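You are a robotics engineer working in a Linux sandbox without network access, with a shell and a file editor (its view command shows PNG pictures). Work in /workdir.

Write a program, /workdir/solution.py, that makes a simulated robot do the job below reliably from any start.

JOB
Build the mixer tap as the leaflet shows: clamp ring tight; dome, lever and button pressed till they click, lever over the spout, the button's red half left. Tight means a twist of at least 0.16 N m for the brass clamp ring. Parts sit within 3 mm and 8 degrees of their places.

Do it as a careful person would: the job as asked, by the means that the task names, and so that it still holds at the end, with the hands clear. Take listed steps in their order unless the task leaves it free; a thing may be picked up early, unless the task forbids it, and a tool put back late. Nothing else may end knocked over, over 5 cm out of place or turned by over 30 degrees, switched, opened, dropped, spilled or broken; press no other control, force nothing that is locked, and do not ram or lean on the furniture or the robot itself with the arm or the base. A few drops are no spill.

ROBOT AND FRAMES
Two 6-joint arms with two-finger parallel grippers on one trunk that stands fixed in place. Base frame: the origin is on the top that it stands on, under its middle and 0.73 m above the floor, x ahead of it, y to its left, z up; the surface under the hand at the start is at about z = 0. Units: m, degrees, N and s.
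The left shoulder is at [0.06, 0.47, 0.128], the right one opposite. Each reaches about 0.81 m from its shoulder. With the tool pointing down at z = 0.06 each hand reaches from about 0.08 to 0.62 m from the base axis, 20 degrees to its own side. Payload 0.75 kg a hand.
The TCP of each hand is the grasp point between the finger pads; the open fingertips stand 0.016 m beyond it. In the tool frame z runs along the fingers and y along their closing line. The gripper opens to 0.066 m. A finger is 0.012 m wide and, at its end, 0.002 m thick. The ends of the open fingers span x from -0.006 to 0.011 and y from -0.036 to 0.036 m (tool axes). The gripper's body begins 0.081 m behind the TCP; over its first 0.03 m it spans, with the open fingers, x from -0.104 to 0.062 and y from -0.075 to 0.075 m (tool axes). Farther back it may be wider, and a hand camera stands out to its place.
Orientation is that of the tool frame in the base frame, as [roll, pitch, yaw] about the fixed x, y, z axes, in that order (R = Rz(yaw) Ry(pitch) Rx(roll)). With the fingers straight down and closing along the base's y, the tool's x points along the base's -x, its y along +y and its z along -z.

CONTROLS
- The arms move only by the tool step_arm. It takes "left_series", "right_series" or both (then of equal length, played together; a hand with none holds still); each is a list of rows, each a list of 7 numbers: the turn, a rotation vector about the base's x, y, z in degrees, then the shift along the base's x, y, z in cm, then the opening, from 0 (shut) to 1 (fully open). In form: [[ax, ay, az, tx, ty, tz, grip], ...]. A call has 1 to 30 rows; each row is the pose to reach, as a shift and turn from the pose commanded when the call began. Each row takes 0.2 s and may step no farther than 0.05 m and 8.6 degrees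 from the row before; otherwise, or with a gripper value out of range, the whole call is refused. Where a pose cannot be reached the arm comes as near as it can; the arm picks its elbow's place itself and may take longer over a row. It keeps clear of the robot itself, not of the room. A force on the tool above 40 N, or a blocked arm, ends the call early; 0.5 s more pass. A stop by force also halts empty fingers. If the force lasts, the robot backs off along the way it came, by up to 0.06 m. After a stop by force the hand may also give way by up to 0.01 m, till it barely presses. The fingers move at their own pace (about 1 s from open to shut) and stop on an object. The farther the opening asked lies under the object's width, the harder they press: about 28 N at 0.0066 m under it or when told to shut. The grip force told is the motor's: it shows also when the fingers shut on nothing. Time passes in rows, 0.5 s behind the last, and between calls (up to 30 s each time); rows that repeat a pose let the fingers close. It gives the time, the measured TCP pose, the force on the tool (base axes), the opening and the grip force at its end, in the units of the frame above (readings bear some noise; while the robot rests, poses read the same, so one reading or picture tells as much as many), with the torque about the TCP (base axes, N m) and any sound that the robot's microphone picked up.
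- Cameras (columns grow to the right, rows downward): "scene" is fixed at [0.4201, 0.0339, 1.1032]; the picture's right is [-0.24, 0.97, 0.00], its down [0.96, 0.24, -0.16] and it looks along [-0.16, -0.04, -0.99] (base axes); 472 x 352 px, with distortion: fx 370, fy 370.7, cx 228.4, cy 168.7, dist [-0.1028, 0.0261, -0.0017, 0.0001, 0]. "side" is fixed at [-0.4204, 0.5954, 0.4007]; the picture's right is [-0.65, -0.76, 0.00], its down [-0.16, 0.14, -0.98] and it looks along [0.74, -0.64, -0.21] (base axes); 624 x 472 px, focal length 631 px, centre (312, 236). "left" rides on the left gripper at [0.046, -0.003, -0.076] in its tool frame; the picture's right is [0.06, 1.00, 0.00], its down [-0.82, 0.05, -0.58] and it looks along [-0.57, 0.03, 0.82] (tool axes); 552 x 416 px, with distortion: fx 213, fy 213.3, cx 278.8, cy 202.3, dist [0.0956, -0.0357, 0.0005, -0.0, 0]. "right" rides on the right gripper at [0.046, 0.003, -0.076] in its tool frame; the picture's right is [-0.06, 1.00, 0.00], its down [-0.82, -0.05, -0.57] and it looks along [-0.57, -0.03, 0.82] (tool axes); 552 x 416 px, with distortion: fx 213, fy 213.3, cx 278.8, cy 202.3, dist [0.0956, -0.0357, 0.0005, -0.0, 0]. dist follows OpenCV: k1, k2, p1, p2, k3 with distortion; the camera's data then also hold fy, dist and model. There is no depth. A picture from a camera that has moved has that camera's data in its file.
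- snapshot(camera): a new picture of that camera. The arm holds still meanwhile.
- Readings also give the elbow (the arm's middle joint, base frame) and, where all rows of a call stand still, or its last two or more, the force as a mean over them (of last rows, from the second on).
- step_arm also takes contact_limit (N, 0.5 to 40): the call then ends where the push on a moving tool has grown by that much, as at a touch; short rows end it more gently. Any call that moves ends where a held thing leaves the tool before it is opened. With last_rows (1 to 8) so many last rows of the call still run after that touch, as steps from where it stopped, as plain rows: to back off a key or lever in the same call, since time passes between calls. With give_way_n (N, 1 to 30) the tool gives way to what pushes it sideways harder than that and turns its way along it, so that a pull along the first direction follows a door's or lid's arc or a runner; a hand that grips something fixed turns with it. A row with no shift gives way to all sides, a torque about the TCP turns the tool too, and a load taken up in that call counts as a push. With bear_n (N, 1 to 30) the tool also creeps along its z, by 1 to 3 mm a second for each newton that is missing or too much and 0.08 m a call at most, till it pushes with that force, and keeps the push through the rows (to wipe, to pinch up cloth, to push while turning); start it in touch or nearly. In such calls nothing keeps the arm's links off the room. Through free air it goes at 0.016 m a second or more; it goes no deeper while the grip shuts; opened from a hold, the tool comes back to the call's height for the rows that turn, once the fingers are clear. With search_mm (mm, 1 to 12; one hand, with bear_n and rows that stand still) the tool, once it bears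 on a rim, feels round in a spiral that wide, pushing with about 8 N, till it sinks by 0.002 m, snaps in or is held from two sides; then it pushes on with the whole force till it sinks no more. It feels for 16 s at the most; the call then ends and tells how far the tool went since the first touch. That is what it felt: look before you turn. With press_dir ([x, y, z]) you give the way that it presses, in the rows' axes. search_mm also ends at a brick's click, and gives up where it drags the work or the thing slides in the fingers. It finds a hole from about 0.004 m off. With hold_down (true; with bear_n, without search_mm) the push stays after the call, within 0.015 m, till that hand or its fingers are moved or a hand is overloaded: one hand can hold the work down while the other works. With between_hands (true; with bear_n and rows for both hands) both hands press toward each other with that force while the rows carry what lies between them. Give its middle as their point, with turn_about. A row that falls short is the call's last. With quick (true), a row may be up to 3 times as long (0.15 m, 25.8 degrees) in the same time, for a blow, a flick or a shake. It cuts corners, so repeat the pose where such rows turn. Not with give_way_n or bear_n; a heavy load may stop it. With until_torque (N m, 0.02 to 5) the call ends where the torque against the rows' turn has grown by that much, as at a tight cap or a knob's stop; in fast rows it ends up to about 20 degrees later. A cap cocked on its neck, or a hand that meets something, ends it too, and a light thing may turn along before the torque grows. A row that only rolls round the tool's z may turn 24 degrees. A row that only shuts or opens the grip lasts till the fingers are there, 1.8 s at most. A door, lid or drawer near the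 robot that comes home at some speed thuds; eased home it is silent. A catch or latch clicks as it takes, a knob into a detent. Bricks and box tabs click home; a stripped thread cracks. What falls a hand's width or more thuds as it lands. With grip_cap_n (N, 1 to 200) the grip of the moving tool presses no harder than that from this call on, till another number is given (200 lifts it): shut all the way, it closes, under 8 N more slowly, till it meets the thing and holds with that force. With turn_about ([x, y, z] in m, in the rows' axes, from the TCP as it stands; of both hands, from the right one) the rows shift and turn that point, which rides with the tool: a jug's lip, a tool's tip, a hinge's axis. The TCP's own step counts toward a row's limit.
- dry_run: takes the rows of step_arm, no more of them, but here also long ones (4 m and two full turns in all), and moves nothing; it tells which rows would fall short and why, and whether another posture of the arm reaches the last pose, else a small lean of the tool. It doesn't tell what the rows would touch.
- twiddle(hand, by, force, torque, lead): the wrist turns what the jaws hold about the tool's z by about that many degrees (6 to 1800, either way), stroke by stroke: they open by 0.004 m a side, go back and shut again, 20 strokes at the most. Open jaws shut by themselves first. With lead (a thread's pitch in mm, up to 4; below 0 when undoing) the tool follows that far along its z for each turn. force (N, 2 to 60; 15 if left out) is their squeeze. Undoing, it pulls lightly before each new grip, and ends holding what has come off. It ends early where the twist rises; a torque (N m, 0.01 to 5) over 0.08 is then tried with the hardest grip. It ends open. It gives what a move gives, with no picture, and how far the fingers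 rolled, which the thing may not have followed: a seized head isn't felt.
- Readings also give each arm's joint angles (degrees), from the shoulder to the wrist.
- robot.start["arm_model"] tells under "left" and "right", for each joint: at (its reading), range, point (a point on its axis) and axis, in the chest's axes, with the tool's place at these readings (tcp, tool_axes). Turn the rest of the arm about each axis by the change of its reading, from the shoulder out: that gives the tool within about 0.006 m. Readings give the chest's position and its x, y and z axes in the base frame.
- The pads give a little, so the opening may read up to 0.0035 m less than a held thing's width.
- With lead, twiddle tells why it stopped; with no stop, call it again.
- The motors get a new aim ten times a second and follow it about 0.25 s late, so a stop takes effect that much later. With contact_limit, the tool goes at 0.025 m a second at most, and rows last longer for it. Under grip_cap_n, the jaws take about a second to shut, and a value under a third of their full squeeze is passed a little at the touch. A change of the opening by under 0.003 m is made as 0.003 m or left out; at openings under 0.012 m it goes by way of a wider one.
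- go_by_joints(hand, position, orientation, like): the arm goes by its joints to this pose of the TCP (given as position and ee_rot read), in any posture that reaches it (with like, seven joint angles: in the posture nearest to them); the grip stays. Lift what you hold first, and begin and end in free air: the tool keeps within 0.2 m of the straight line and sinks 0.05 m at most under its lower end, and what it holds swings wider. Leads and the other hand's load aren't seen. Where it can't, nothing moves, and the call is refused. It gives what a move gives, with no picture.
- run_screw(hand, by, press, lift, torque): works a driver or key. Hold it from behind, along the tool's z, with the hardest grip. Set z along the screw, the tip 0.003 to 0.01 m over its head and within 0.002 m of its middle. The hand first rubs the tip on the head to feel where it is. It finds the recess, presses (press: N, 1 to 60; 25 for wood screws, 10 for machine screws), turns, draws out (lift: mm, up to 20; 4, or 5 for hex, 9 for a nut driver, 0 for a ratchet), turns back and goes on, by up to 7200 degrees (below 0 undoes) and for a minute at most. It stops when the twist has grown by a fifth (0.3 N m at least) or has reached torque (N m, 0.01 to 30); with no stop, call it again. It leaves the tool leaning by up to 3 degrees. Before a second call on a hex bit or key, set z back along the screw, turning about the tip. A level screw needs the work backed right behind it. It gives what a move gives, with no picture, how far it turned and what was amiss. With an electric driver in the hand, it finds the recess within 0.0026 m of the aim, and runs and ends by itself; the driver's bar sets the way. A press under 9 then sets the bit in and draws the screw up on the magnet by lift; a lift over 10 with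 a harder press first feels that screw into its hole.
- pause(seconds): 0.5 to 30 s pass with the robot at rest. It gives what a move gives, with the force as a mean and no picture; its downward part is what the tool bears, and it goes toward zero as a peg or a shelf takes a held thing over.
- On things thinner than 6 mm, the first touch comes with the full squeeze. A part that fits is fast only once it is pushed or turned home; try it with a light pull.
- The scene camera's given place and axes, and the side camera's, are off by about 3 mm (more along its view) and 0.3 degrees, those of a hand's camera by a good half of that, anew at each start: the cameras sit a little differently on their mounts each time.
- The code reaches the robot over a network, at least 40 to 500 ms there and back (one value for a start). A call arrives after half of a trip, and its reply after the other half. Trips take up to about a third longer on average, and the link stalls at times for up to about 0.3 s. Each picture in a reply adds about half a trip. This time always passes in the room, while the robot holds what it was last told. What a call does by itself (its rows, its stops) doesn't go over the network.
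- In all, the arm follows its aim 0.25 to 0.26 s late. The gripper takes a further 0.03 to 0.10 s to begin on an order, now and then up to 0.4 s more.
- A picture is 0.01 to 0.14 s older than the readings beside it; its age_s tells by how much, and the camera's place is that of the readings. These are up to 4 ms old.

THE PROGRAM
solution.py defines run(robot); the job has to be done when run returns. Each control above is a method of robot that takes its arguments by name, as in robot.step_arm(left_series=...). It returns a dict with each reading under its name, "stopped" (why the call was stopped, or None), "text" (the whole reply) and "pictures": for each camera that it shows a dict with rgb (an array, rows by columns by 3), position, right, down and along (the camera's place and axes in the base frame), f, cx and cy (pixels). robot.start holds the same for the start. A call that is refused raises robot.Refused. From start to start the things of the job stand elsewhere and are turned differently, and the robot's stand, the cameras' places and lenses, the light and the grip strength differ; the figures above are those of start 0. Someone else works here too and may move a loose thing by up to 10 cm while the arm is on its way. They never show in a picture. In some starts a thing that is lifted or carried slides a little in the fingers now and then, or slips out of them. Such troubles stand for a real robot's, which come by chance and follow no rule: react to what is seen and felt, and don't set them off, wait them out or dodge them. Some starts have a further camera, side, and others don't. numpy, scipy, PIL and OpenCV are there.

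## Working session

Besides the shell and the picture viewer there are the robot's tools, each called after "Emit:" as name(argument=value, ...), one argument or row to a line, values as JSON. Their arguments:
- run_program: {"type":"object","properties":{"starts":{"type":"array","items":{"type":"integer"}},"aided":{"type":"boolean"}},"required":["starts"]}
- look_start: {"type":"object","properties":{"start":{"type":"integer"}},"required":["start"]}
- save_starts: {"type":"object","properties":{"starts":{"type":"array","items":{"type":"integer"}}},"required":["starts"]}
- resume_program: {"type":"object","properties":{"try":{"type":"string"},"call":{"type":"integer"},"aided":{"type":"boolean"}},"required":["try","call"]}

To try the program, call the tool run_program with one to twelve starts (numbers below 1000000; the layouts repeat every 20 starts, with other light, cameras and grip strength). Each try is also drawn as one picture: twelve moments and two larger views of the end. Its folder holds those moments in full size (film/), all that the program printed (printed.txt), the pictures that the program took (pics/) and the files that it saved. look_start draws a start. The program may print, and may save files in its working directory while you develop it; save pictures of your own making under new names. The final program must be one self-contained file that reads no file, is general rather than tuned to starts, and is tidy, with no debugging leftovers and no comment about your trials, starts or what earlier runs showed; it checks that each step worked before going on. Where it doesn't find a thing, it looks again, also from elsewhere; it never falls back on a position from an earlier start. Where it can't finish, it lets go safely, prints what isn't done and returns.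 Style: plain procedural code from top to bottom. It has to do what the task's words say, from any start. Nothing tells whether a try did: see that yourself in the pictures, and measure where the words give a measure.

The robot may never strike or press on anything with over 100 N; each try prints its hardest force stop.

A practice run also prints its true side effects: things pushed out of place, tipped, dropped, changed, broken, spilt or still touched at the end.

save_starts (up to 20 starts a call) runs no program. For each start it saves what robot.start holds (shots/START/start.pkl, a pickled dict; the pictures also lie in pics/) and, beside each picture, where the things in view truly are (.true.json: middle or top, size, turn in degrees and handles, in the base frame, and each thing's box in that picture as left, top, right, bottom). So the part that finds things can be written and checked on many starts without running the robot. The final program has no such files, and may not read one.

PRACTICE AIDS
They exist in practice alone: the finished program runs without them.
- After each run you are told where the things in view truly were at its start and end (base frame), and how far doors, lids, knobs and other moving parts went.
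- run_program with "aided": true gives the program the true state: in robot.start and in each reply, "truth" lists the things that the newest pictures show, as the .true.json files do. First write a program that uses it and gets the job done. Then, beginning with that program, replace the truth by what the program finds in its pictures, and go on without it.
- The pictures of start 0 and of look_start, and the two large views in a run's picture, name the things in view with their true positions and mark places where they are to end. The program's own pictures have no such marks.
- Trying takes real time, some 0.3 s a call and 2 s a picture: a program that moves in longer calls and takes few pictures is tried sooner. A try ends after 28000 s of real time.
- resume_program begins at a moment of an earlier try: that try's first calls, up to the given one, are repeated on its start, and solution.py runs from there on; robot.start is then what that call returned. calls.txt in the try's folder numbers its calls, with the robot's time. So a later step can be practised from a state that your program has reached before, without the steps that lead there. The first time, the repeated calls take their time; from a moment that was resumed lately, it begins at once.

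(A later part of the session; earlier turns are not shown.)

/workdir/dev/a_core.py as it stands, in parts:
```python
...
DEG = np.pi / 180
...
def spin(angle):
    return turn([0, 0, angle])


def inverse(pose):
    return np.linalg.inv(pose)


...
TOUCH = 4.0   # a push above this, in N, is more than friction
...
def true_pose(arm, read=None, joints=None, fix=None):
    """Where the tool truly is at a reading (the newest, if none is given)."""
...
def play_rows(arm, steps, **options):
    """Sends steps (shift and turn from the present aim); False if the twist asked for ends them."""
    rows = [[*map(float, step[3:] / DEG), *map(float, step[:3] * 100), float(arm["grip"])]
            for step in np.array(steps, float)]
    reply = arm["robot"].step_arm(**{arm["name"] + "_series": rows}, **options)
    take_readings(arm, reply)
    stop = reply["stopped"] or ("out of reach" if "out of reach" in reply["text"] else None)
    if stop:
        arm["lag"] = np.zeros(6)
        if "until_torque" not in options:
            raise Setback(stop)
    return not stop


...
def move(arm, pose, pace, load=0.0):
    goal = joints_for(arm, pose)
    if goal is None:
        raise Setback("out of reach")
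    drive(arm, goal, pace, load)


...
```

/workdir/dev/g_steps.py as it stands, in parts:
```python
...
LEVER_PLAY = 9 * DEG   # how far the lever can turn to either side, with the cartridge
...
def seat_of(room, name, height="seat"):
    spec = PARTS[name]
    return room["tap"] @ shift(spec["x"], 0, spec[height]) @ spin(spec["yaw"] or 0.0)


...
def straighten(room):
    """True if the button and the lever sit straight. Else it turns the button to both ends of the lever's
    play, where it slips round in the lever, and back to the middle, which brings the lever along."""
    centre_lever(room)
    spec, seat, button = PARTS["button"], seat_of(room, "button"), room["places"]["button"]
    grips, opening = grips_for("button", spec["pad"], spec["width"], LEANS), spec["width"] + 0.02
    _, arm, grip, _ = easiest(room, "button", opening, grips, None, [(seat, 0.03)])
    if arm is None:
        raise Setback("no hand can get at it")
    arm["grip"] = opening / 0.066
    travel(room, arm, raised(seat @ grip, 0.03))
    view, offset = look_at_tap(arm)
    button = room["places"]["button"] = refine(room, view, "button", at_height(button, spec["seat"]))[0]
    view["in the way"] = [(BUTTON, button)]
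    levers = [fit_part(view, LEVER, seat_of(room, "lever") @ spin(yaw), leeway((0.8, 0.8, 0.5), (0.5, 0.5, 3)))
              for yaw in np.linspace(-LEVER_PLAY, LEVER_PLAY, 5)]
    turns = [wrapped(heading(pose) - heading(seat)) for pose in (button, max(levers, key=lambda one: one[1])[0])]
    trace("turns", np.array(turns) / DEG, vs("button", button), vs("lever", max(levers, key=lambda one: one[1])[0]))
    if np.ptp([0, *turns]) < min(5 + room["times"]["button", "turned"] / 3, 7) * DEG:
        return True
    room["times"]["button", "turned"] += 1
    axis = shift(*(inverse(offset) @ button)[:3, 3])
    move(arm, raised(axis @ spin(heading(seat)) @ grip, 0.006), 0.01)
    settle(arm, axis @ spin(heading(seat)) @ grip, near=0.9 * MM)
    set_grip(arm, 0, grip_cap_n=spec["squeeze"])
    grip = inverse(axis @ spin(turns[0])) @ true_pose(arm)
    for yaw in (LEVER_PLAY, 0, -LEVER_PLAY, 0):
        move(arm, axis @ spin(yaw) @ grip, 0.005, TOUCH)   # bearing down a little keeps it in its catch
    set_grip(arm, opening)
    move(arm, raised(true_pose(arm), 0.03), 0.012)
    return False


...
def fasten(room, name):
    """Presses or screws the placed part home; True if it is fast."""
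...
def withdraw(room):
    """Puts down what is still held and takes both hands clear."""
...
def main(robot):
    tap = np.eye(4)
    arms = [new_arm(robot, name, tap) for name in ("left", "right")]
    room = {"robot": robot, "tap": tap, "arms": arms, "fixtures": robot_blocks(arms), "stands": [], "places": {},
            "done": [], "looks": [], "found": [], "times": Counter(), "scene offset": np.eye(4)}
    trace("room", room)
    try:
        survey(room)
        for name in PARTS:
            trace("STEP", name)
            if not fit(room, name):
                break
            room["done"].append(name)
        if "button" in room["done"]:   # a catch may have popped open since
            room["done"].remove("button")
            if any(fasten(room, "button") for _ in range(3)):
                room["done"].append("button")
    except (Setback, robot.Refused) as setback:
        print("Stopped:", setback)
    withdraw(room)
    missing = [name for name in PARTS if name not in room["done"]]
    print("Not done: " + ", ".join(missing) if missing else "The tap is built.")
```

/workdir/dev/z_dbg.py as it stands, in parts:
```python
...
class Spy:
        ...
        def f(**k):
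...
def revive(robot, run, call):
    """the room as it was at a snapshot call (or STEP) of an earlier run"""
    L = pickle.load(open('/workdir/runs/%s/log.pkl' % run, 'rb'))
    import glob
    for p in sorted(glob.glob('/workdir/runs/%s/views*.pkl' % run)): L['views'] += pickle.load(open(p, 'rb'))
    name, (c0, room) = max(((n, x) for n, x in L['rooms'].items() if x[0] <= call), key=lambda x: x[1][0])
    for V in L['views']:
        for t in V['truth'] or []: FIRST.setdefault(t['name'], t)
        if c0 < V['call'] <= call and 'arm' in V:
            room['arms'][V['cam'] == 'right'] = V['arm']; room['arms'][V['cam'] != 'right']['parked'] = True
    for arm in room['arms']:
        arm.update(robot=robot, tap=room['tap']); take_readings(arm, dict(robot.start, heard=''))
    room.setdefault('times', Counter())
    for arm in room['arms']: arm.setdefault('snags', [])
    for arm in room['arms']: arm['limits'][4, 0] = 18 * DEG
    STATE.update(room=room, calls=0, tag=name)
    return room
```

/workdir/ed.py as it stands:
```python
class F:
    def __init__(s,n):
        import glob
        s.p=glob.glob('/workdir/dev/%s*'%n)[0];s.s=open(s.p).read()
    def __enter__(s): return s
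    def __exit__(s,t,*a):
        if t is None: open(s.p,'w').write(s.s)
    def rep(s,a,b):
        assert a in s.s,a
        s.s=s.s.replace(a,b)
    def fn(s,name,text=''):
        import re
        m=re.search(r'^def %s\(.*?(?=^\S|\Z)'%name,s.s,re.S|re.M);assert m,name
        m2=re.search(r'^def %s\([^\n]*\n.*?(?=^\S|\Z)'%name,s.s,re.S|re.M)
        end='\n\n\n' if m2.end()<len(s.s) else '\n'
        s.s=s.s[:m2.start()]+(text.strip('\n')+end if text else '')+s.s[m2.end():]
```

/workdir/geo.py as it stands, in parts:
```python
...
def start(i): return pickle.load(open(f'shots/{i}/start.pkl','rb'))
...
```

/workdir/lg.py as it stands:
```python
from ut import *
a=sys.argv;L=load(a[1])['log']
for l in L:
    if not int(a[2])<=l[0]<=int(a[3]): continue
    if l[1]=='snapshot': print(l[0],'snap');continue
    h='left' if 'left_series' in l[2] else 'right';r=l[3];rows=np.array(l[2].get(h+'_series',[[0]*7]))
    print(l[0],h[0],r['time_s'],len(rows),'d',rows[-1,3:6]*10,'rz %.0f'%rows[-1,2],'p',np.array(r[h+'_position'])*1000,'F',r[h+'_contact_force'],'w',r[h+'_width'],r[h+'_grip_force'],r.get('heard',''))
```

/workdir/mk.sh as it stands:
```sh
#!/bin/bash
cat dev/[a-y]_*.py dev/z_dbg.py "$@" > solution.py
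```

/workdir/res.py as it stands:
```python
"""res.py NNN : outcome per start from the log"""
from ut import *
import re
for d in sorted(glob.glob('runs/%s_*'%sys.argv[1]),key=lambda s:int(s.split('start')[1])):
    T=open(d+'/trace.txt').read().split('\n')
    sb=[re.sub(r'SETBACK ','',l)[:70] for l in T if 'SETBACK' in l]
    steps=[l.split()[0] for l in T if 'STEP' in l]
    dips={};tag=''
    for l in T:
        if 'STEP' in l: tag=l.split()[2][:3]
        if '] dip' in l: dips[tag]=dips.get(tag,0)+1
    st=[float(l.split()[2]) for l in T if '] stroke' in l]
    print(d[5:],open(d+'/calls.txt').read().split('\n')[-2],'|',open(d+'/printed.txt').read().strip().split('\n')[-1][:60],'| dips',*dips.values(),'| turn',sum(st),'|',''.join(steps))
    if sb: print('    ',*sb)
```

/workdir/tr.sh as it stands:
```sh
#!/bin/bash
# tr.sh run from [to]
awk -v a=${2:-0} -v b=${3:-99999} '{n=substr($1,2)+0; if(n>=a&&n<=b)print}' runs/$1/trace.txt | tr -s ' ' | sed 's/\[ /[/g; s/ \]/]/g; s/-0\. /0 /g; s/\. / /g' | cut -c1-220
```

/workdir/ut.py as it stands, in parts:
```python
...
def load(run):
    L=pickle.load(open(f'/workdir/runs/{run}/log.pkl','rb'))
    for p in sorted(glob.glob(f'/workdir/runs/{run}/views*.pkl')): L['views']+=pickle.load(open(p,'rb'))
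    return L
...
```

```bash
cd /workdir && ./tr.sh 052_start316 | cut -c1-200; python3 lg.py 052_start316 1 19 | cut -c1-130; ./mk.sh
```

```text
[0] plan right 0.473 lean 18.0 yaws None 0.048
[12] pinch right 17.7 18.0 0.048 0.8
[14] plan right 0.987 lean 18.0 yaws None 60.0
[16] turns [-4 -1.8] ERR [0.6 -0.5 -0.] yaw -0 | true [-1 1 159.] tilt 0 ERR [0.8 -0.4 0.2] yaw -1 | true [-1 0.5 135.] tilt 0
1 r 720.1 8 d [-60.8  -2.  -21.3] rz -61 p [275.4  -8.4 203.1] F [-0.6, 0.4, 0.8] w 0.0497 0.1 
2 r 721.3 3 d [  5.9   0.7 -29.2] rz -0 p [280.6  -8.2 173.8] F [0.7, 0.7, 0.7] w 0.0497 0.1 
3 snap
4 r 722.2 1 d [-3.  -1.5 -5.8] rz 0 p [278.8 -10.2 166.3] F [-0.8, -2.6, -1.0] w 0.0497 0.1 
5 r 723.2 2 d [-0.   1.2 11.2] rz 0 p [279.   -9.2 167.1] F [-0.3, 0.4, 0.0] w 0.0497 0.1 
6 r 724.0 1 d [-0.   0.4  1.9] rz 0 p [279.5  -7.3 165.9] F [1.1, 4.7, 0.6] w 0.0497 0.0 
7 r 724.8 1 d [-0.3 -0.9  3. ] rz -0 p [279.4  -7.8 169.5] F [1.9, 4.8, -0.1] w 0.0497 0.2 
8 r 725.5 1 d [-0.5 -0.6 -0.1] rz -0 p [278.9  -8.9 169.9] F [1.9, 5.3, 2.0] w 0.0497 0.1 
9 r 726.5 1 d [0.7 2.1 0.2] rz 0 p [279.4  -7.8 170.4] F [2.0, 4.7, 0.4] w 0.0497 0.0 
10 r 727.3 1 d [-0.6 -1.7 -0.1] rz -0 p [278.9  -9.4 170.3] F [0.2, 0.2, -0.7] w 0.0497 0.0 
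11 r 728.0 1 d [0.5 1.7 0.1] rz 0 p [279.5  -7.8 170.5] F [0.4, 4.0, 0.6] w 0.0497 0.0 
12 r 731.4 2 d [0. 0. 0.] rz 0 p [279.7  -7.9 170.4] F [1.0, 3.2, 0.8] w 0.0177 9.6 
13 r 732.8 2 d [0. 0. 0.] rz 0 p [279.7  -7.9 170.4] F [0.3, 3.1, -1.2] w 0.0497 0.0 
14 r 734.0 3 d [ 0.2  0.7 24.1] rz 0 p [279.7  -9.2 203.2] F [-1.6, -4.0, -2.0] w 0.0497 0.0 
15 r 736.5 8 d [60.  -2.6 13.6] rz 61 p [340.3  -7.9 206.8] F [3.7, 5.3, 1.4] w 0.0384 0.0 
16 snap
17 r 738.1 3 d [ 0.6  1.4 -4. ] rz -0 p [340.7  -8.9 210.4] F [-1.1, -2.5, -1.6] w 0.0384 0.1 
18 l 739.0 1 d [ 5.6  1.8 -7.8] rz -0 p [323.9 439.9 269.5] F [-0.2, -1.1, 1.7] w 0.0657 0.0 
19 r 744.8 26 d [ -20.8 -436.1   50. ] rz -54 p [ 324.3 -445.8  268.5] F [2.2, 0.1, 0.2] w 0.066 0.1 
```

Emit:
run_program(
  starts=[302,323,324,332,333,334,335,336,337,338,339,350],
  aided=true,
)

```text
start 302: the program ran to its end; ended at 794 s after 575 calls; force stops 1, the hardest at 40 N; side effects: none; picture: runs/053_start302/film.png
truly, at the start (base frame, m): rubber foot seal middle [0.091, 0.124, 0.004], turned 138.0 degrees; tap cartridge middle [0.286, 0.096, 0.031], turned -111.0 degrees; red limiter ring middle [0.223, 0.219, 0.005], turned 48.0 degrees; pop-up waste rod middle [0.265, -0.2, 0.049], turned -90.0 degrees; brass clamp ring middle [0.273, 0.329, 0.01], turned -174.0 degrees; chrome dome middle [0.084, -0.167, 0.018], turned 89.0 degrees; tap lever middle [0.228, -0.351, 0.015], turned -117.0 degrees; hot and cold button middle [0.252, -0.274, 0.007], turned 72.0 degrees; mixer tap leaflet middle [0.463, 0.075, 0.133], turned -99.0 degrees
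truly, at the end (base frame, m): rubber foot seal middle [0.185, 0.0, 0.086], turned 153.0 degrees; tap cartridge middle [0.186, 0.0, 0.121], turned -89.0 degrees; red limiter ring middle [0.185, 0.0, 0.138], turned 20.0 degrees; pop-up waste rod middle [0.235, 0.0, 0.063], turned -136.0 degrees; brass clamp ring middle [0.185, 0.0, 0.116], turned -153.0 degrees; chrome dome middle [0.185, 0.0, 0.118], turned 165.0 degrees; tap lever middle [0.153, 0.0, 0.15], turned -90.0 degrees; hot and cold button middle [0.184, 0.0, 0.166], turned -89.0 degrees; mixer tap leaflet middle [0.463, 0.075, 0.133], turned -99.0 degrees
clamp ring: out of reach
clamp ring: out of reach
lever: stopped in row 2 (right hand): the force on the tool passed its limit at 40 N (the readings are from after the stop); the commanded pose is now the measured one
The tap is built.

start 323: the program ran to its end; ended at 992 s after 546 calls; force stops 0; side effects: none; picture: runs/053_start323/film.png
truly, at the start (base frame, m): rubber foot seal middle [0.048, 0.216, 0.004], turned -167.0 degrees; tap cartridge middle [0.269, 0.312, 0.031], turned 130.0 degrees; red limiter ring middle [0.154, 0.335, 0.005], turned -111.0 degrees; pop-up waste rod middle [0.265, -0.15, 0.049], turned -90.0 degrees; brass clamp ring middle [0.249, 0.219, 0.01], turned -85.0 degrees; chrome dome middle [0.036, -0.102, 0.018], turned 96.0 degrees; tap lever middle [0.266, -0.228, 0.015], turned 109.0 degrees; hot and cold button middle [0.309, -0.075, 0.007], turned 85.0 degrees; mixer tap leaflet middle [0.451, 0.125, 0.133], turned -88.0 degrees
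truly, at the end (base frame, m): rubber foot seal middle [0.185, 0.05, 0.086], turned -152.0 degrees; tap cartridge middle [0.186, 0.05, 0.121], turned -94.0 degrees; red limiter ring middle [0.185, 0.051, 0.138], turned 176.0 degrees; pop-up waste rod middle [0.235, 0.05, 0.063], turned 174.0 degrees; brass clamp ring middle [0.185, 0.05, 0.116], turned -55.0 degrees; chrome dome middle [0.185, 0.05, 0.118], turned 80.0 degrees; tap lever middle [0.154, 0.05, 0.15], turned -90.0 degrees; hot and cold button middle [0.185, 0.05, 0.166], turned -91.0 degrees; mixer tap leaflet middle [0.451, 0.125, 0.133], turned -88.0 degrees
dome: stopped in row 4 (right hand): the held thing left the tool; the commanded pose is now the measured one
The tap is built.

start 324: the program ran to its end; ended at 837 s after 601 calls; force stops 0; side effects: none; picture: runs/053_start324/film.png
truly, at the start (base frame, m): rubber foot seal middle [0.321, 0.203, 0.004], turned 9.0 degrees; tap cartridge middle [0.292, 0.371, 0.031], turned -89.0 degrees; red limiter ring middle [0.425, 0.051, 0.005], turned 95.0 degrees; pop-up waste rod middle [0.365, -0.15, 0.049], turned -90.0 degrees; brass clamp ring middle [0.134, 0.268, 0.01], turned -27.0 degrees; chrome dome middle [0.215, -0.197, 0.018], turned -148.0 degrees; tap lever middle [0.289, -0.376, 0.015], turned -89.0 degrees; hot and cold button middle [0.424, -0.189, 0.007], turned -166.0 degrees; mixer tap leaflet middle [0.562, 0.056, 0.133], turned -87.0 degrees
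truly, at the end (base frame, m): rubber foot seal middle [0.285, 0.05, 0.086], turned 8.0 degrees; tap cartridge middle [0.286, 0.05, 0.121], turned -90.0 degrees; red limiter ring middle [0.285, 0.049, 0.138], turned 4.0 degrees; pop-up waste rod middle [0.335, 0.051, 0.063], turned 41.0 degrees; brass clamp ring middle [0.285, 0.05, 0.116], turned -76.0 degrees; chrome dome middle [0.285, 0.05, 0.118], turned 2.0 degrees; tap lever middle [0.254, 0.049, 0.15], turned -89.0 degrees; hot and cold button middle [0.285, 0.05, 0.166], turned -87.0 degrees
The tap is built.

start 332: the program ran to its end; ended at 1045 s after 592 calls; force stops 0; side effects: none; picture: runs/053_start332/film.png
truly, at the start (base frame, m): rubber foot seal middle [0.14, 0.31, 0.004], turned -37.0 degrees; tap cartridge middle [0.103, 0.171, 0.031], turned 163.0 degrees; red limiter ring middle [0.339, -0.05, 0.005], turned -127.0 degrees; pop-up waste rod middle [0.315, -0.2, 0.049], turned -90.0 degrees; brass clamp ring middle [0.215, 0.228, 0.01], turned 176.0 degrees; chrome dome middle [0.048, -0.184, 0.018], turned 79.0 degrees; tap lever middle [0.221, -0.41, 0.015], turned 19.0 degrees; hot and cold button middle [0.316, -0.23, 0.007], turned 8.0 degrees; mixer tap leaflet middle [0.519, 0.045, 0.133], turned -89.0 degrees
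truly, at the end (base frame, m): rubber foot seal middle [0.236, 0.001, 0.086], turned -120.0 degrees; tap cartridge middle [0.236, 0.0, 0.121], turned -91.0 degrees; red limiter ring middle [0.235, 0.0, 0.138], turned -126.0 degrees; pop-up waste rod middle [0.285, 0.0, 0.063], turned -136.0 degrees; brass clamp ring middle [0.235, 0.0, 0.116], turned 56.0 degrees; chrome dome middle [0.235, 0.0, 0.118], turned -56.0 degrees; tap lever middle [0.204, 0.001, 0.15], turned -91.0 degrees; hot and cold button middle [0.235, 0.0, 0.166], turned -91.0 degrees
lever: stopped in row 4 (right hand): the held thing left the tool; the commanded pose is now the measured one
lever: it is not in the fingers
lever: stopped in row 16 (right hand): the held thing left the tool; the commanded pose is now the measured one
The tap is built.

start 333: the program ran to its end; ended at 1349 s after 947 calls; force stops 0; side effects: none; picture: runs/053_start333/film.png
truly, at the start (base frame, m): rubber foot seal middle [0.374, 0.374, 0.004], turned 131.0 degrees; tap cartridge middle [0.519, 0.362, 0.031], turned 46.0 degrees; red limiter ring middle [0.171, 0.11, 0.005], turned -132.0 degrees; pop-up waste rod middle [0.465, -0.15, 0.049], turned -90.0 degrees; brass clamp ring middle [0.351, 0.229, 0.01], turned 93.0 degrees; chrome dome middle [0.227, -0.046, 0.018], turned 13.0 degrees; tap lever middle [0.467, -0.294, 0.015], turned -77.0 degrees; hot and cold button middle [0.508, 0.012, 0.007], turned -163.0 degrees
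truly, at the end (base frame, m): rubber foot seal middle [0.385, 0.05, 0.086], turned -1.0 degrees; tap cartridge middle [0.386, 0.05, 0.121], turned -93.0 degrees; red limiter ring middle [0.384, 0.05, 0.138], turned 123.0 degrees; pop-up waste rod middle [0.435, 0.05, 0.063], turned 52.0 degrees; brass clamp ring middle [0.385, 0.05, 0.116], turned 175.0 degrees; chrome dome middle [0.385, 0.05, 0.118], turned -45.0 degrees; tap lever middle [0.354, 0.049, 0.15], turned -89.0 degrees; hot and cold button middle [0.385, 0.05, 0.166], turned -94.0 degrees
The tap is built.

start 334: the program ran to its end; ended at 770 s after 559 calls; force stops 0; side effects: none; picture: runs/053_start334/film.png
truly, at the start (base frame, m): rubber foot seal middle [0.498, -0.075, 0.004], turned 147.0 degrees; tap cartridge middle [0.242, 0.243, 0.031], turned 107.0 degrees; red limiter ring middle [0.172, -0.024, 0.005], turned -90.0 degrees; pop-up waste rod middle [0.465, -0.25, 0.049], turned -90.0 degrees; brass clamp ring middle [0.395, 0.358, 0.01], turned -75.0 degrees; chrome dome middle [0.22, -0.257, 0.018], turned 171.0 degrees; tap lever middle [0.396, -0.327, 0.015], turned 101.0 degrees; hot and cold button middle [0.318, -0.192, 0.007], turned 139.0 degrees; mixer tap leaflet middle [0.664, -0.014, 0.133], turned -93.0 degrees
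truly, at the end (base frame, m): rubber foot seal middle [0.385, -0.05, 0.086], turned -171.0 degrees; tap cartridge middle [0.386, -0.05, 0.121], turned -90.0 degrees; red limiter ring middle [0.385, -0.05, 0.138], turned -166.0 degrees; pop-up waste rod middle [0.435, -0.05, 0.063], turned -95.0 degrees; brass clamp ring middle [0.385, -0.05, 0.116], turned 152.0 degrees; chrome dome middle [0.385, -0.05, 0.118], turned 21.0 degrees; tap lever middle [0.354, -0.05, 0.15], turned -90.0 degrees; hot and cold button middle [0.385, -0.05, 0.166], turned -91.0 degrees
The tap is built.

start 335: the program ran to its end; ended at 818 s after 535 calls; force stops 0; side effects: none; picture: runs/053_start335/film.png
truly, at the start (base frame, m): rubber foot seal middle [0.128, 0.239, 0.004], turned 116.0 degrees; tap cartridge middle [0.048, 0.079, 0.031], turned -130.0 degrees; red limiter ring middle [0.137, 0.146, 0.005], turned 43.0 degrees; pop-up waste rod middle [0.365, -0.1, 0.049], turned -90.0 degrees; brass clamp ring middle [0.33, 0.295, 0.01], turned -44.0 degrees; chrome dome middle [0.187, -0.116, 0.018], turned -126.0 degrees; tap lever middle [0.295, -0.28, 0.015], turned -11.0 degrees; hot and cold button middle [0.332, -0.048, 0.007], turned 146.0 degrees
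truly, at the end (base frame, m): rubber foot seal middle [0.285, 0.1, 0.086], turned 162.0 degrees; tap cartridge middle [0.286, 0.1, 0.121], turned -90.0 degrees; red limiter ring middle [0.285, 0.1, 0.138], turned 128.0 degrees; pop-up waste rod middle [0.335, 0.1, 0.063], turned 157.0 degrees; brass clamp ring middle [0.285, 0.1, 0.116], turned -54.0 degrees; chrome dome middle [0.285, 0.1, 0.118], turned 69.0 degrees; tap lever middle [0.253, 0.1, 0.15], turned -91.0 degrees; hot and cold button middle [0.284, 0.1, 0.166], turned -93.0 degrees; mixer tap leaflet middle [0.588, 0.137, 0.133], turned -91.0 degrees
The tap is built.

start 336: the program ran to its end; ended at 1017 s after 683 calls; force stops 0; side effects: none; picture: runs/053_start336/film.png
truly, at the start (base frame, m): rubber foot seal middle [0.307, 0.216, 0.004], turned -44.0 degrees; tap cartridge middle [0.193, 0.236, 0.031], turned -116.0 degrees; red limiter ring middle [0.202, 0.361, 0.005], turned 41.0 degrees; pop-up waste rod middle [0.415, -0.2, 0.049], turned -90.0 degrees; brass clamp ring middle [0.378, 0.146, 0.01], turned -117.0 degrees; chrome dome middle [0.226, -0.21, 0.018], turned 90.0 degrees; tap lever middle [0.421, -0.341, 0.015], turned 81.0 degrees; hot and cold button middle [0.162, -0.07, 0.007], turned -133.0 degrees; mixer tap leaflet middle [0.588, 0.119, 0.133], turned -79.0 degrees
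truly, at the end (base frame, m): rubber foot seal middle [0.335, 0.0, 0.086], turned 165.0 degrees; tap cartridge middle [0.336, 0.001, 0.121], turned -90.0 degrees; red limiter ring middle [0.335, 0.0, 0.138], turned 177.0 degrees; pop-up waste rod middle [0.385, 0.0, 0.063], turned -169.0 degrees; brass clamp ring middle [0.335, 0.0, 0.116], turned 109.0 degrees; chrome dome middle [0.335, 0.0, 0.118], turned -75.0 degrees; tap lever middle [0.304, 0.0, 0.15], turned -90.0 degrees; hot and cold button middle [0.335, 0.001, 0.166], turned -91.0 degrees; mixer tap leaflet middle [0.588, 0.119, 0.133], turned -79.0 degrees
The tap is built.

start 337: the program ran to its end; ended at 787 s after 598 calls; force stops 0; side effects: none; picture: runs/053_start337/film.png
truly, at the start (base frame, m): rubber foot seal middle [0.314, 0.337, 0.004], turned 150.0 degrees; tap cartridge middle [0.434, 0.266, 0.031], turned 114.0 degrees; red limiter ring middle [0.175, 0.103, 0.005], turned 27.0 degrees; pop-up waste rod middle [0.415, -0.2, 0.049], turned -90.0 degrees; brass clamp ring middle [0.475, 0.047, 0.01], turned 155.0 degrees; chrome dome middle [0.219, -0.243, 0.018], turned -15.0 degrees; tap lever middle [0.433, -0.32, 0.015], turned 135.0 degrees; hot and cold button middle [0.45, -0.142, 0.007], turned 60.0 degrees; mixer tap leaflet middle [0.642, 0.005, 0.133], turned -89.0 degrees
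truly, at the end (base frame, m): rubber foot seal middle [0.335, 0.0, 0.086], turned -94.0 degrees; tap cartridge middle [0.336, 0.0, 0.121], turned -94.0 degrees; red limiter ring middle [0.334, 0.0, 0.138], turned -123.0 degrees; pop-up waste rod middle [0.385, 0.0, 0.063], turned 68.0 degrees; brass clamp ring middle [0.335, 0.0, 0.116], turned 85.0 degrees; chrome dome middle [0.335, 0.0, 0.118], turned 180.0 degrees; tap lever middle [0.303, 0.001, 0.15], turned -91.0 degrees; hot and cold button middle [0.334, 0.0, 0.166], turned -92.0 degrees
The tap is built.

start 338: the program ran to its end; ended at 886 s after 509 calls; force stops 1, the hardest at 40 N; side effects: none; picture: runs/053_start338/film.png
truly, at the start (base frame, m): rubber foot seal middle [0.141, 0.238, 0.004], turned 142.0 degrees; tap cartridge middle [0.032, 0.248, 0.031], turned -85.0 degrees; red limiter ring middle [0.34, 0.213, 0.005], turned -137.0 degrees; pop-up waste rod middle [0.365, -0.15, 0.049], turned -90.0 degrees; brass clamp ring middle [0.233, 0.241, 0.01], turned 145.0 degrees; chrome dome middle [0.189, -0.089, 0.018], turned -100.0 degrees; tap lever middle [0.255, -0.227, 0.015], turned 106.0 degrees; hot and cold button middle [0.383, -0.09, 0.007], turned 73.0 degrees; mixer tap leaflet middle [0.556, 0.114, 0.133], turned -105.0 degrees
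truly, at the end (base frame, m): rubber foot seal middle [0.286, 0.051, 0.086], turned 157.0 degrees; tap cartridge middle [0.286, 0.05, 0.121], turned -90.0 degrees; red limiter ring middle [0.284, 0.051, 0.138], turned 178.0 degrees; pop-up waste rod middle [0.335, 0.05, 0.063], turned 126.0 degrees; brass clamp ring middle [0.285, 0.05, 0.116], turned 70.0 degrees; chrome dome middle [0.285, 0.05, 0.118], turned -40.0 degrees; tap lever middle [0.253, 0.05, 0.15], turned -90.0 degrees; hot and cold button middle [0.284, 0.05, 0.166], turned -91.0 degrees; mixer tap leaflet middle [0.556, 0.114, 0.133], turned -105.0 degrees
lever: stopped in row 2 (left hand): the force on the tool passed its limit at 40 N (the readings are from after the stop); the commanded pose is now the measured one
The tap is built.

start 339: the program ran to its end; ended at 913 s after 645 calls; force stops 0; side effects: none; picture: runs/053_start339/film.png
truly, at the start (base frame, m): rubber foot seal middle [0.404, 0.018, 0.004], turned 44.0 degrees; tap cartridge middle [0.169, 0.328, 0.031], turned -3.0 degrees; red limiter ring middle [0.426, 0.152, 0.005], turned -123.0 degrees; pop-up waste rod middle [0.365, -0.15, 0.049], turned -90.0 degrees; brass clamp ring middle [0.038, 0.284, 0.01], turned -166.0 degrees; chrome dome middle [0.118, -0.087, 0.018], turned 81.0 degrees; tap lever middle [0.356, -0.264, 0.015], turned -137.0 degrees; hot and cold button middle [0.238, -0.177, 0.007], turned -162.0 degrees; mixer tap leaflet middle [0.591, 0.084, 0.133], turned -91.0 degrees
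truly, at the end (base frame, m): rubber foot seal middle [0.285, 0.05, 0.086], turned 15.0 degrees; tap cartridge middle [0.286, 0.051, 0.121], turned -92.0 degrees; red limiter ring middle [0.284, 0.051, 0.138], turned -30.0 degrees; pop-up waste rod middle [0.335, 0.05, 0.063], turned 39.0 degrees; brass clamp ring middle [0.285, 0.05, 0.116], turned -44.0 degrees; chrome dome middle [0.285, 0.05, 0.118], turned 68.0 degrees; tap lever middle [0.254, 0.051, 0.15], turned -90.0 degrees; hot and cold button middle [0.285, 0.051, 0.166], turned -92.0 degrees
cartridge: stopped in row 4 (left hand): the held thing left the tool; the commanded pose is now the measured one
cartridge: stopped in row 12 (left hand): the held thing left the tool; the commanded pose is now the measured one
clamp ring: stopped in row 4 (left hand): the held thing left the tool; the commanded pose is now the measured one
clamp ring: out of reach
lever: stopped in row 4 (right hand): the held thing left the tool; the commanded pose is now the measured one
The tap is built.

start 350: the program ran to its end; ended at 903 s after 580 calls; force stops 1, the hardest at 42 N; side effects: none; picture: runs/053_start350/film.png
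truly, at the start (base frame, m): rubber foot seal middle [0.148, 0.315, 0.004], turned -132.0 degrees; tap cartridge middle [0.126, 0.175, 0.031], turned -129.0 degrees; red limiter ring middle [0.32, 0.217, 0.005], turned -135.0 degrees; pop-up waste rod middle [0.265, -0.25, 0.049], turned -90.0 degrees; brass clamp ring middle [0.311, 0.094, 0.01], turned 142.0 degrees; chrome dome middle [-0.119, -0.193, 0.018], turned 33.0 degrees; tap lever middle [0.22, -0.413, 0.015], turned -22.0 degrees; hot and cold button middle [0.052, -0.213, 0.007], turned -96.0 degrees; mixer tap leaflet middle [0.481, -0.02, 0.133], turned -94.0 degrees
truly, at the end (base frame, m): rubber foot seal middle [0.185, -0.049, 0.086], turned -30.0 degrees; tap cartridge middle [0.186, -0.049, 0.121], turned -91.0 degrees; red limiter ring middle [0.185, -0.05, 0.138], turned 45.0 degrees; pop-up waste rod middle [0.235, -0.05, 0.063], turned -131.0 degrees; brass clamp ring middle [0.185, -0.05, 0.116], turned 20.0 degrees; chrome dome middle [0.185, -0.05, 0.118], turned 17.0 degrees; tap lever middle [0.154, -0.049, 0.15], turned -90.0 degrees; hot and cold button middle [0.185, -0.049, 0.166], turned -91.0 degrees
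cartridge: stopped in row 8 (left hand): the force on the tool passed its limit at 42 N (the readings are from after the stop); the commanded pose is now the measured one
The tap is built.
```

```bash
cd /workdir && python3 res.py 053 | grep -v "^ " | cut -c1-170; for s in 302 323 324 332 333 334 335 336 337 338 339 350; do echo -n "$s: "; ./tr.sh 053_start$s | grep "pinch\|turns" | sed 's/ERR.*//' | awk '{printf "%s %s %s %s; ", $2,$3,$4,($2=="pinch"?$7:"")}'; echo; done; ./tr.sh 053_start302 | grep -B3 -A1 "SETBACK clamp" | cut -c1-170
```

```text
053_start302 575 793.6 s step_arm | The tap is built. | dips 1 2 1 1 2 1 1 1 | turn 1094.32 | [33][75][149][257][321][374][447][520]
053_start323 546 991.8 s step_arm | The tap is built. | dips 1 1 1 3 1 1 1 1 | turn 1081.0 | [40][79][131][204][316][357][425][493]
053_start324 601 837.4 s step_arm | The tap is built. | dips 1 1 1 6 1 1 1 1 | turn 1090.0 | [34][65][142][212][355][389][445][536]
053_start332 592 1044.4 s step_arm | The tap is built. | dips 1 1 1 2 1 1 2 1 | turn 1086.0 | [33][68][123][198][266][306][455][533]
053_start333 947 1349.1 s step_arm | The tap is built. | dips 1 1 1 3 1 1 1 1 | turn 2234.0 | [34][81][129][242][325][356][452][720]
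053_start334 559 770.2 s step_arm | The tap is built. | dips 1 2 3 1 1 1 1 1 | turn 1087.0 | [33][68][161][283][341][374][439][498]
053_start335 535 817.6 s step_arm | The tap is built. | dips 1 1 1 1 2 1 1 1 | turn 1078.0 | [35][67][114][187][246][296][385][478]
053_start336 683 1016.6 s step_arm | The tap is built. | dips 1 3 1 1 2 1 1 1 | turn 1088.0 | [33][79][228][305][357][422][494][622]
053_start337 598 787.2 s step_arm | The tap is built. | dips 1 2 5 1 2 1 1 1 | turn 1095.0 | [33][76][141][274][343][390][456][534]
053_start338 509 885.7 s step_arm | The tap is built. | dips 1 1 1 1 1 1 1 1 | turn 1079.0 | [34][65][108][178][237][273][332][440]
053_start339 645 912.7 s step_arm | The tap is built. | dips 1 1 1 1 3 1 1 1 | turn 1083.24 | [34][70][161][272][332][414][496][583]
053_start350 580 902.8 s step_arm | The tap is built. | dips 1 1 3 1 2 1 2 1 | turn 1082.0 | [34][66][171][271][332][389][441][517]
302: pinch right 17.9 0.2; turns [2 -0.3] ; pinch right 17.9 -0.1; turns [1 -0.9] ; 
323: pinch left 17.7 0.3; turns [-1 -0.1] ; pinch left 17.7 0.1; turns [-1 1.9] ; 
324: pinch left 17.8 -0.3; turns [2 -0.] ; pinch left 17.8 -0.3; turns [3 0.7] ; 
332: pinch right 17.8 0.2; turns [-1 -2.5] ; pinch right 17.8 0.7; turns [-1 -1.6] ; 
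333: pinch left 17.7 3.8; turns [-4 2.1] ; pinch left 17.7 0.2; turns [-6 0.6] ; pinch left 17.7 -0.2; turns [-9 0.3] ; pinch left 17.7 0.5; turns [-5 1.2] ; pinch left 17.7 0.0; turns [-8 2.1] ; pinch left 17.7 1.6; turns [-8 1.] ; pinch left 17.7 0.2; turns [-8 0.8] ; pinch left 17.7 0.0; turns [-7 1.3] ; pinch left 17.7 0.2; turns [-5 1.7] ; pinch left 17.7 -0.4; turns [-7 -0.3] ; pinch left 17.7 -0.8; turns [-5 2.3] ; pinch left 17.7 -0.4; turns [-6 2.1] ; pinch left 17.7 0.5; turns [-9 -0.4] ; pinch left 17.7 0.9; turns [-8 0.3] ; pinch left 17.7 -0.5; turns [-6 1.4] ; pinch left 17.7 0.0; turns [-9 0.6] ; pinch left 17.7 -0.1; turns [-4 1.5] ; 
334: pinch right 17.6 0.3; turns [-1 -0.9] ; pinch right 17.6 1.8; turns [-1 -1.1] ; 
335: pinch left 17.8 0.3; turns [-7 -0.7] ; pinch left 17.8 0.2; turns [-3 0.2] ; pinch left 17.8 0.4; turns [-3 -0.3] ; 
336: pinch right 17.9 1.0; turns [6 -2.9] ; pinch right 17.9 0.7; turns [6 -0.6] ; pinch right 17.6 0.1; turns [-1 -0.8] ; pinch right 17.6 0.4; turns [-1 -0.7] ; 
337: pinch right 17.7 1.0; turns [-1 -1.7] ; pinch right 17.7 -0.1; turns [-2 -2.3] ; 
338: pinch left 17.7 -0.4; turns [-1 -0.1] ; pinch left 17.7 0.2; turns [-1 0.2] ; 
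339: pinch left 17.8 -1.5; turns [-3 -1.2] ; pinch left 17.8 0.5; turns [-2 -0.5] ; 
350: pinch right 17.8 -0.4; turns [-1 -1.] ; pinch right 17.8 -0.3; turns [-1 -1.] ; 
[216] >> step_arm stopped in row 23 (left hand): the torque grew by the amount asked; the commanded pose is now the measured one
[223] stroke 174.0 0.43
[224] >> step_arm left hand out of reach, approached as far as the arm can: row 1 (row 1: the arm can't take that pose from this posture; short by 0.0 m and 3.0 degrees)
[224] SETBACK clamp ring out of reach
[226] plan left 0.0548 lean 0.0 yaws None -0.0
--
[235] >> step_arm stopped in row 2 (left hand): the torque grew by the amount asked; the commanded pose is now the measured one
[239] stroke 5.14 0.46
[240] >> step_arm left hand out of reach, approached as far as the arm can: row 1 (row 1: the arm can't take that pose from this posture; short by 0.0 m and 3.0 degrees)
[240] SETBACK clamp ring out of reach
[242] plan left 0.0689 lean 0.0 yaws None -165.0
```

```bash
cd /workdir && cat > t45.py <<'E'
from ut import *
import pickle
L=pickle.load(open('runs/%s/log.pkl'%sys.argv[1],'rb'))
a,b=map(int,sys.argv[2:4])
for c,n,k,r in L['log']:
    if a<=c<=b and n=='step_arm':
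        h='left' if 'left_series' in k else 'right'
        t={x['name']:x for x in r.get('truth') or []}
        if r[h+'_width']<0.025 or 'p' in dir() and p<0.025:
            print(c,'yaw',r[h+'_ee_rot'][2],'rz %.1f'%k[h+'_series'][-1][2],'p',r[h+'_position'],'w',r[h+'_width'],'Fz',r[h+'_contact_force'][2],'T',r[h+'_torque'][2],[t[n]['yaw'] for n in ('hot and cold button','tap lever','tap cartridge') if n in t])
        p=r[h+'_width']
E
./tr.sh 053_start333 | grep "turns\|plan" | tail -50 | head -12 | cut -c1-60; python3 t45.py 053_start333 505 600 | head -40; python3 lg.py 053_start302 216 226 | cut -c1-150
```

```text
[570] turns [-9 0.3] ERR [-0.1 0 -0.] yaw -0 | true [0 0 159
[581] plan left 0.419 lean 15.0 yaws None 180.0
[583] plan left 0.0333 lean 0.0 yaws None 0.464
[598] plan left 0.671 lean 10.0 yaws None -44.5
[601] turns [-5 1.2] ERR [0.8 -0.9 -0.] yaw -0 | true [-1 1 
[610] plan left 0.0333 lean 0.0 yaws None 0.464
[618] plan left 0.671 lean 10.0 yaws None -44.5
[621] turns [-8 2.1] ERR [0.1 -0.9 -0.] yaw -0 | true [0 1 1
[632] plan left 0.0333 lean 0.0 yaws None 0.464
[643] plan left 0.671 lean 10.0 yaws None -44.5
[646] turns [-8 1.] ERR [0.7 -0.9 -0.] yaw -0 | true [-1 1 1
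[659] plan left 0.427 lean 15.0 yaws None 75.0
505 yaw 122.1 rz 0.0 p [0.3903, 0.0369, 0.1933] w 0.0042 Fz -1.4 T 0.0 [-95.0, -89.0, -92.0]
506 yaw 122.1 rz -0.0 p [0.3909, 0.0365, 0.1932] w 0.0042 Fz 3.5 T -0.01 [-95.0, -89.0, -92.0]
507 yaw 122.1 rz -0.0 p [0.391, 0.0364, 0.193] w 0.0042 Fz 4.4 T -0.03 [-95.0, -89.0, -92.0]
508 yaw 121.7 rz -0.1 p [0.3902, 0.0373, 0.1933] w 0.0042 Fz 11.5 T 0.01 [-96.0, -89.0, -92.0]
509 yaw 121.7 rz 0.0 p [0.3893, 0.0381, 0.1932] w 0.0042 Fz 15.3 T -0.01 [-96.0, -89.0, -93.0]
510 yaw 121.7 rz 0.0 p [0.3891, 0.0382, 0.1932] w 0.0042 Fz 18.0 T 0.04 [-96.0, -89.0, -93.0]
511 yaw 121.5 rz 0.0 p [0.3889, 0.0382, 0.1931] w 0.0042 Fz 20.2 T -0.02 [-96.0, -90.0, -93.0]
512 yaw 121.5 rz 0.0 p [0.3887, 0.0385, 0.1932] w 0.0042 Fz 21.3 T -0.02 [-95.0, -90.0, -93.0]
513 yaw 121.5 rz 0.0 p [0.3886, 0.0386, 0.1932] w 0.0042 Fz 23.3 T -0.02 [-95.0, -90.0, -93.0]
514 yaw 121.5 rz 0.0 p [0.3885, 0.0382, 0.1922] w 0.0042 Fz 27.5 T -0.01 [-95.0, -90.0, -93.0]
515 yaw 121.5 rz -0.2 p [0.3884, 0.0378, 0.1931] w 0.0042 Fz 0.9 T -0.01 [-95.0, -90.0, -93.0]
516 yaw 121.8 rz 0.4 p [0.388, 0.0381, 0.212] w 0.0042 Fz -1.6 T -0.02 [-95.0, -90.0, -93.0]
517 yaw -177.9 rz 59.7 p [0.3252, 0.0451, 0.2075] w 0.0498 Fz 0.2 T -0.01 [-95.0, -90.0, -93.0]
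524 yaw -177.8 rz 0.0 p [0.323, 0.0439, 0.1689] w 0.0177 Fz 3.8 T 0.06 [-94.0, -89.0, -92.0]
525 yaw -178.2 rz 0.0 p [0.3227, 0.0437, 0.1688] w 0.0498 Fz 0.7 T 0.01 [-94.0, -89.0, -92.0]
530 yaw 136.9 rz 0.0 p [0.3822, 0.0456, 0.1846] w 0.0162 Fz -0.5 T 0.05 [-94.0, -89.0, -92.0]
531 yaw 149.7 rz 13.2 p [0.382, 0.046, 0.1845] w 0.0162 Fz -0.2 T 0.0 [-82.0, -82.0, -85.0]
532 yaw 141.3 rz -8.9 p [0.3823, 0.0451, 0.1844] w 0.0162 Fz 3.5 T 0.01 [-90.0, -86.0, -90.0]
533 yaw 132.3 rz -8.9 p [0.3837, 0.045, 0.1843] w 0.0162 Fz 6.2 T 0.05 [-100.0, -88.0, -92.0]
534 yaw 140.6 rz 8.9 p [0.3838, 0.0455, 0.1841] w 0.0162 Fz 0.3 T -0.05 [-91.0, -86.0, -89.0]
535 yaw 141.0 rz 0.0 p [0.3826, 0.0447, 0.1844] w 0.0384 Fz -0.2 T 0.01 [-91.0, -85.0, -89.0]
544 yaw -177.9 rz 0.0 p [0.3233, 0.0457, 0.1664] w 0.0177 Fz 0.2 T -0.01 [-96.0, -90.0, -94.0]
545 yaw -177.7 rz 0.0 p [0.3241, 0.046, 0.1663] w 0.0498 Fz -0.1 T 0.0 [-96.0, -90.0, -94.0]
552 yaw 137.2 rz 0.0 p [0.3836, 0.0451, 0.1817] w 0.0171 Fz 0.2 T 0.03 [-96.0, -90.0, -94.0]
553 yaw 151.7 rz 14.9 p [0.3828, 0.0473, 0.1816] w 0.0171 Fz 0.0 T -0.1 [-89.0, -84.0, -87.0]
554 yaw 144.3 rz -8.9 p [0.3823, 0.0458, 0.1814] w 0.0171 Fz 7.0 T 0.11 [-96.0, -91.0, -94.0]
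555 yaw 135.4 rz -8.9 p [0.3828, 0.0466, 0.1809] w 0.0171 Fz 7.8 T 0.13 [-102.0, -93.0, -96.0]
556 yaw 142.6 rz 8.9 p [0.383, 0.0471, 0.1809] w 0.0171 Fz 0.8 T -0.04 [-95.0, -86.0, -90.0]
557 yaw 143.1 rz 0.0 p [0.3809, 0.048, 0.1809] w 0.0381 Fz 0.5 T -0.02 [-96.0, -87.0, -91.0]
566 yaw -177.9 rz 0.0 p [0.3239, 0.0456, 0.1678] w 0.0177 Fz -0.2 T 0.05 [-99.0, -90.0, -94.0]
567 yaw -177.9 rz 0.0 p [0.3239, 0.0456, 0.1678] w 0.0498 Fz -0.8 T 0.0 [-99.0, -90.0, -94.0]
575 yaw 137.2 rz 0.0 p [0.3836, 0.0458, 0.1845] w 0.0165 Fz 0.0 T -0.01 [-99.0, -90.0, -94.0]
576 yaw 154.9 rz 17.8 p [0.3827, 0.0467, 0.1842] w 0.0165 Fz 0.2 T -0.04 [-81.0, -83.0, -87.0]
577 yaw 146.8 rz -8.9 p [0.3826, 0.0457, 0.1842] w 0.0165 Fz 5.7 T -0.01 [-90.0, -85.0, -88.0]
578 yaw 137.7 rz -8.9 p [0.3829, 0.0453, 0.184] w 0.0165 Fz 7.8 T 0.05 [-99.0, -86.0, -89.0]
579 yaw 146.3 rz 8.9 p [0.3832, 0.046, 0.1841] w 0.0165 Fz 2.1 T -0.08 [-90.0, -84.0, -87.0]
580 yaw 146.3 rz 0.0 p [0.382, 0.0476, 0.184] w 0.0384 Fz -0.9 T -0.02 [-90.0, -84.0, -88.0]
596 yaw -177.9 rz 0.0 p [0.3242, 0.0451, 0.1702] w 0.0177 Fz 0.5 T 0.02 [-95.0, -89.0, -93.0]
597 yaw -177.9 rz 0.0 p [0.3242, 0.0451, 0.1702] w 0.0498 Fz 0.4 T 0.0 [-95.0, -89.0, -93.0]
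216 l 336.8 29 d [-0.2 -0.1  0. ] rz 132 p [185.5   1.9 129.6] F [0.0, -0.9, 0.0] w 0.0467 32.5 
217 l 337.8 2 d [0. 0. 0.] rz -2 p [185.6   1.9 129.7] F [0.1, 0.4, -2.5] w 0.0467 32.9 
218 l 338.8 2 d [0. 0. 0.] rz -2 p [185.6   1.9 129.7] F [-1.1, 2.3, -2.8] w 0.0467 32.9 
219 l 339.9 2 d [0. 0. 0.] rz -2 p [185.5   1.9 129.7] F [-1.6, 1.0, -3.5] w 0.0467 32.2 
220 l 340.9 2 d [0. 0. 0.] rz -2 p [185.4   2.  129.7] F [-1.6, 3.0, -4.9] w 0.0467 32.7 
221 l 341.9 2 d [0. 0. 0.] rz -2 p [185.3   2.  129.6] F [-1.3, 3.7, -5.3] w 0.0467 32.9 
222 l 342.9 2 d [0. 0. 0.] rz -2 p [185.2   2.1 129.6] F [-2.7, 3.7, -3.6] w 0.0467 32.8 
223 l 343.9 2 d [0. 0. 0.] rz -2 p [185.2   2.1 129.6] F [-2.0, 2.8, -3.3] w 0.0467 32.3 
224 l 345.8 2 d [0. 0. 0.] rz 0 p [185.2   2.1 129.6] F [0.3, 2.4, -0.8] w 0.0657 0.2 
225 l 347.0 3 d [0. 0. 0.] rz 0 p [185.2   2.1 129.6] F [-0.1, 2.9, -0.1] w 0.0657 0.1 
226 l 348.9 6 d [-0.2  0.8 68.9] rz -0 p [185.2   2.9 199.4] F [-2.0, 5.2, -2.5] w 0.0657 0.0 
```

```bash
cd /workdir && cat > /tmp/e.py <<'E'
from ed import F
with F('g_') as f:
    f.rep('''    """True if the button and the lever sit straight. Else it turns the button to both ends of the lever's
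    play, where it slips round in the lever, and back to the middle, which brings the lever along."""''',
'''    """Centres the lever; True if it and the button then sit straight. Else it turns the button, and past
    the middle by what has been lacking so far, since the lever may come along to the end of its play."""''')
    f.rep('''    if np.ptp([0, *turns]) < min(5 + room["times"]["button", "turned"] / 3, 7) * DEG:
        return True
    room["times"]["button", "turned"] += 1
''','''    if np.abs(turns).max() < min(4.5 + room["times"]["button", "turned"] / 4, 6.5) * DEG:
        return True
    room["times"]["button", "turned"] += 1
    room["overturn"] = np.clip(room["overturn"] - turns[0], -LEVER_PLAY, LEVER_PLAY)
''')
    f.rep('''    grip = inverse(axis @ spin(turns[0])) @ true_pose(arm)
    for yaw in (LEVER_PLAY, 0, -LEVER_PLAY, 0):
        move(arm, axis @ spin(yaw) @ grip, 0.005, TOUCH)   # bearing down a little keeps it in its catch
''','''    grip = inverse(axis @ spin(turns[0])) @ true_pose(arm)
    move(arm, axis @ spin(room["overturn"]) @ grip, 0.005, TOUCH)   # bearing down a little keeps it in its catch
''')
    f.rep('''"times": Counter(), "scene offset": np.eye(4)}''','''"times": Counter(), "scene offset": np.eye(4), "overturn": 0.0}''')
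import glob
for p in glob.glob('dev/[a-g]_*.py'):
    s=open(p).read()
    t=s.replace('''("out of reach" if "out of reach" in reply["text"] else None)''','''("out of reach" if np.any(steps) and "out of reach" in reply["text"] else None)''')
    if t!=s: open(p,'w').write(t); print(p)
E
PYTHONPATH=. python3 /tmp/e.py; sed -i "s/    room.setdefault('times', Counter())/    room.setdefault('times', Counter()); room.setdefault('overturn', 0.0)/" dev/z_dbg.py
for s in 333 335 336; do ./tr.sh 053_start$s | grep "turns" | head -3 | cut -c1-30; done
cat > x8.py <<'E'
def main(robot):
    tap = next(t for t in robot.start['truth'] if t['name'] == 'hot and cold button')['centre']
    run, call, hand = ('053_start333', 570, 0) if tap[0] > .37 else ('053_start336', CALL336, 1) if tap[0] > .3 else ('053_start335', CALL335, 0)
    room = revive(robot, run, call)
    for k, arm in enumerate(room['arms']):
        arm.update(parked=k != hand, held=None, clicks=1 + k)
    room['places']['button'] = seat_of(room, 'button')
    print(fasten(room, 'button'))
    withdraw(room)
E
for s in 335 336; do c=$(./tr.sh 053_start$s | grep "turns" | head -1 | sed 's/^\[\([0-9]*\)\].*/\1/'); sed -i "s/CALL$s/$c/" x8.py; done; ./mk.sh x8.py
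```

```text
dev/a_core.py
[528] turns [-4 2.1] ERR [-0.1
[548] turns [-6 0.6] ERR [0.2 
[570] turns [-9 0.3] ERR [-0.1
[452] turns [-7 -0.7] ERR [0 -
[478] turns [-3 0.2] ERR [0.4 
[532] turns [-3 -0.3] ERR [0.4
[555] turns [6 -2.9] ERR [1 0.
[598] turns [6 -0.6] ERR [0.4 
[622] turns [-1 -0.8] ERR [0.1
```

Emit:
resume_program(
  try="053_start333",
  call=570,
  aided=true,
)

```text
start 333: the program ran to its end; ended at 912 s after 39 calls; force stops 0; side effects: none; picture: runs/054_start333/film.png
truly, at the start (base frame, m): rubber foot seal middle [0.374, 0.374, 0.004], turned 131.0 degrees; tap cartridge middle [0.519, 0.362, 0.031], turned 46.0 degrees; red limiter ring middle [0.171, 0.11, 0.005], turned -132.0 degrees; pop-up waste rod middle [0.465, -0.15, 0.049], turned -90.0 degrees; brass clamp ring middle [0.351, 0.229, 0.01], turned 93.0 degrees; chrome dome middle [0.227, -0.046, 0.018], turned 13.0 degrees; tap lever middle [0.467, -0.294, 0.015], turned -77.0 degrees; hot and cold button middle [0.508, 0.012, 0.007], turned -163.0 degrees
truly, at the end (base frame, m): rubber foot seal middle [0.385, 0.05, 0.086], turned -1.0 degrees; tap cartridge middle [0.386, 0.05, 0.121], turned -93.0 degrees; red limiter ring middle [0.384, 0.05, 0.138], turned 123.0 degrees; pop-up waste rod middle [0.465, -0.15, 0.049], turned -90.0 degrees; brass clamp ring middle [0.385, 0.05, 0.116], turned 175.0 degrees; chrome dome middle [0.385, 0.05, 0.118], turned -45.0 degrees; tap lever middle [0.353, 0.05, 0.15], turned -90.0 degrees; hot and cold button middle [0.384, 0.05, 0.166], turned -89.0 degrees
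True
```

Emit:
resume_program(
  try="053_start335",
  call=452,
  aided=true,
)

```text
start 335: the program ran to its end; ended at 745 s after 34 calls; force stops 0; side effects: none; picture: runs/055_start335/film.png
truly, at the start (base frame, m): rubber foot seal middle [0.128, 0.239, 0.004], turned 116.0 degrees; tap cartridge middle [0.048, 0.079, 0.031], turned -130.0 degrees; red limiter ring middle [0.137, 0.146, 0.005], turned 43.0 degrees; pop-up waste rod middle [0.365, -0.1, 0.049], turned -90.0 degrees; brass clamp ring middle [0.33, 0.295, 0.01], turned -44.0 degrees; chrome dome middle [0.187, -0.116, 0.018], turned -126.0 degrees; tap lever middle [0.295, -0.28, 0.015], turned -11.0 degrees; hot and cold button middle [0.332, -0.048, 0.007], turned 146.0 degrees
truly, at the end (base frame, m): rubber foot seal middle [0.285, 0.1, 0.086], turned 162.0 degrees; tap cartridge middle [0.286, 0.1, 0.121], turned -90.0 degrees; red limiter ring middle [0.285, 0.1, 0.138], turned 129.0 degrees; pop-up waste rod middle [0.365, -0.1, 0.049], turned -90.0 degrees; brass clamp ring middle [0.285, 0.1, 0.116], turned -54.0 degrees; chrome dome middle [0.285, 0.1, 0.118], turned 69.0 degrees; tap lever middle [0.254, 0.1, 0.15], turned -91.0 degrees; hot and cold button middle [0.285, 0.1, 0.166], turned -93.0 degrees; mixer tap leaflet middle [0.588, 0.137, 0.133], turned -91.0 degrees
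True
```

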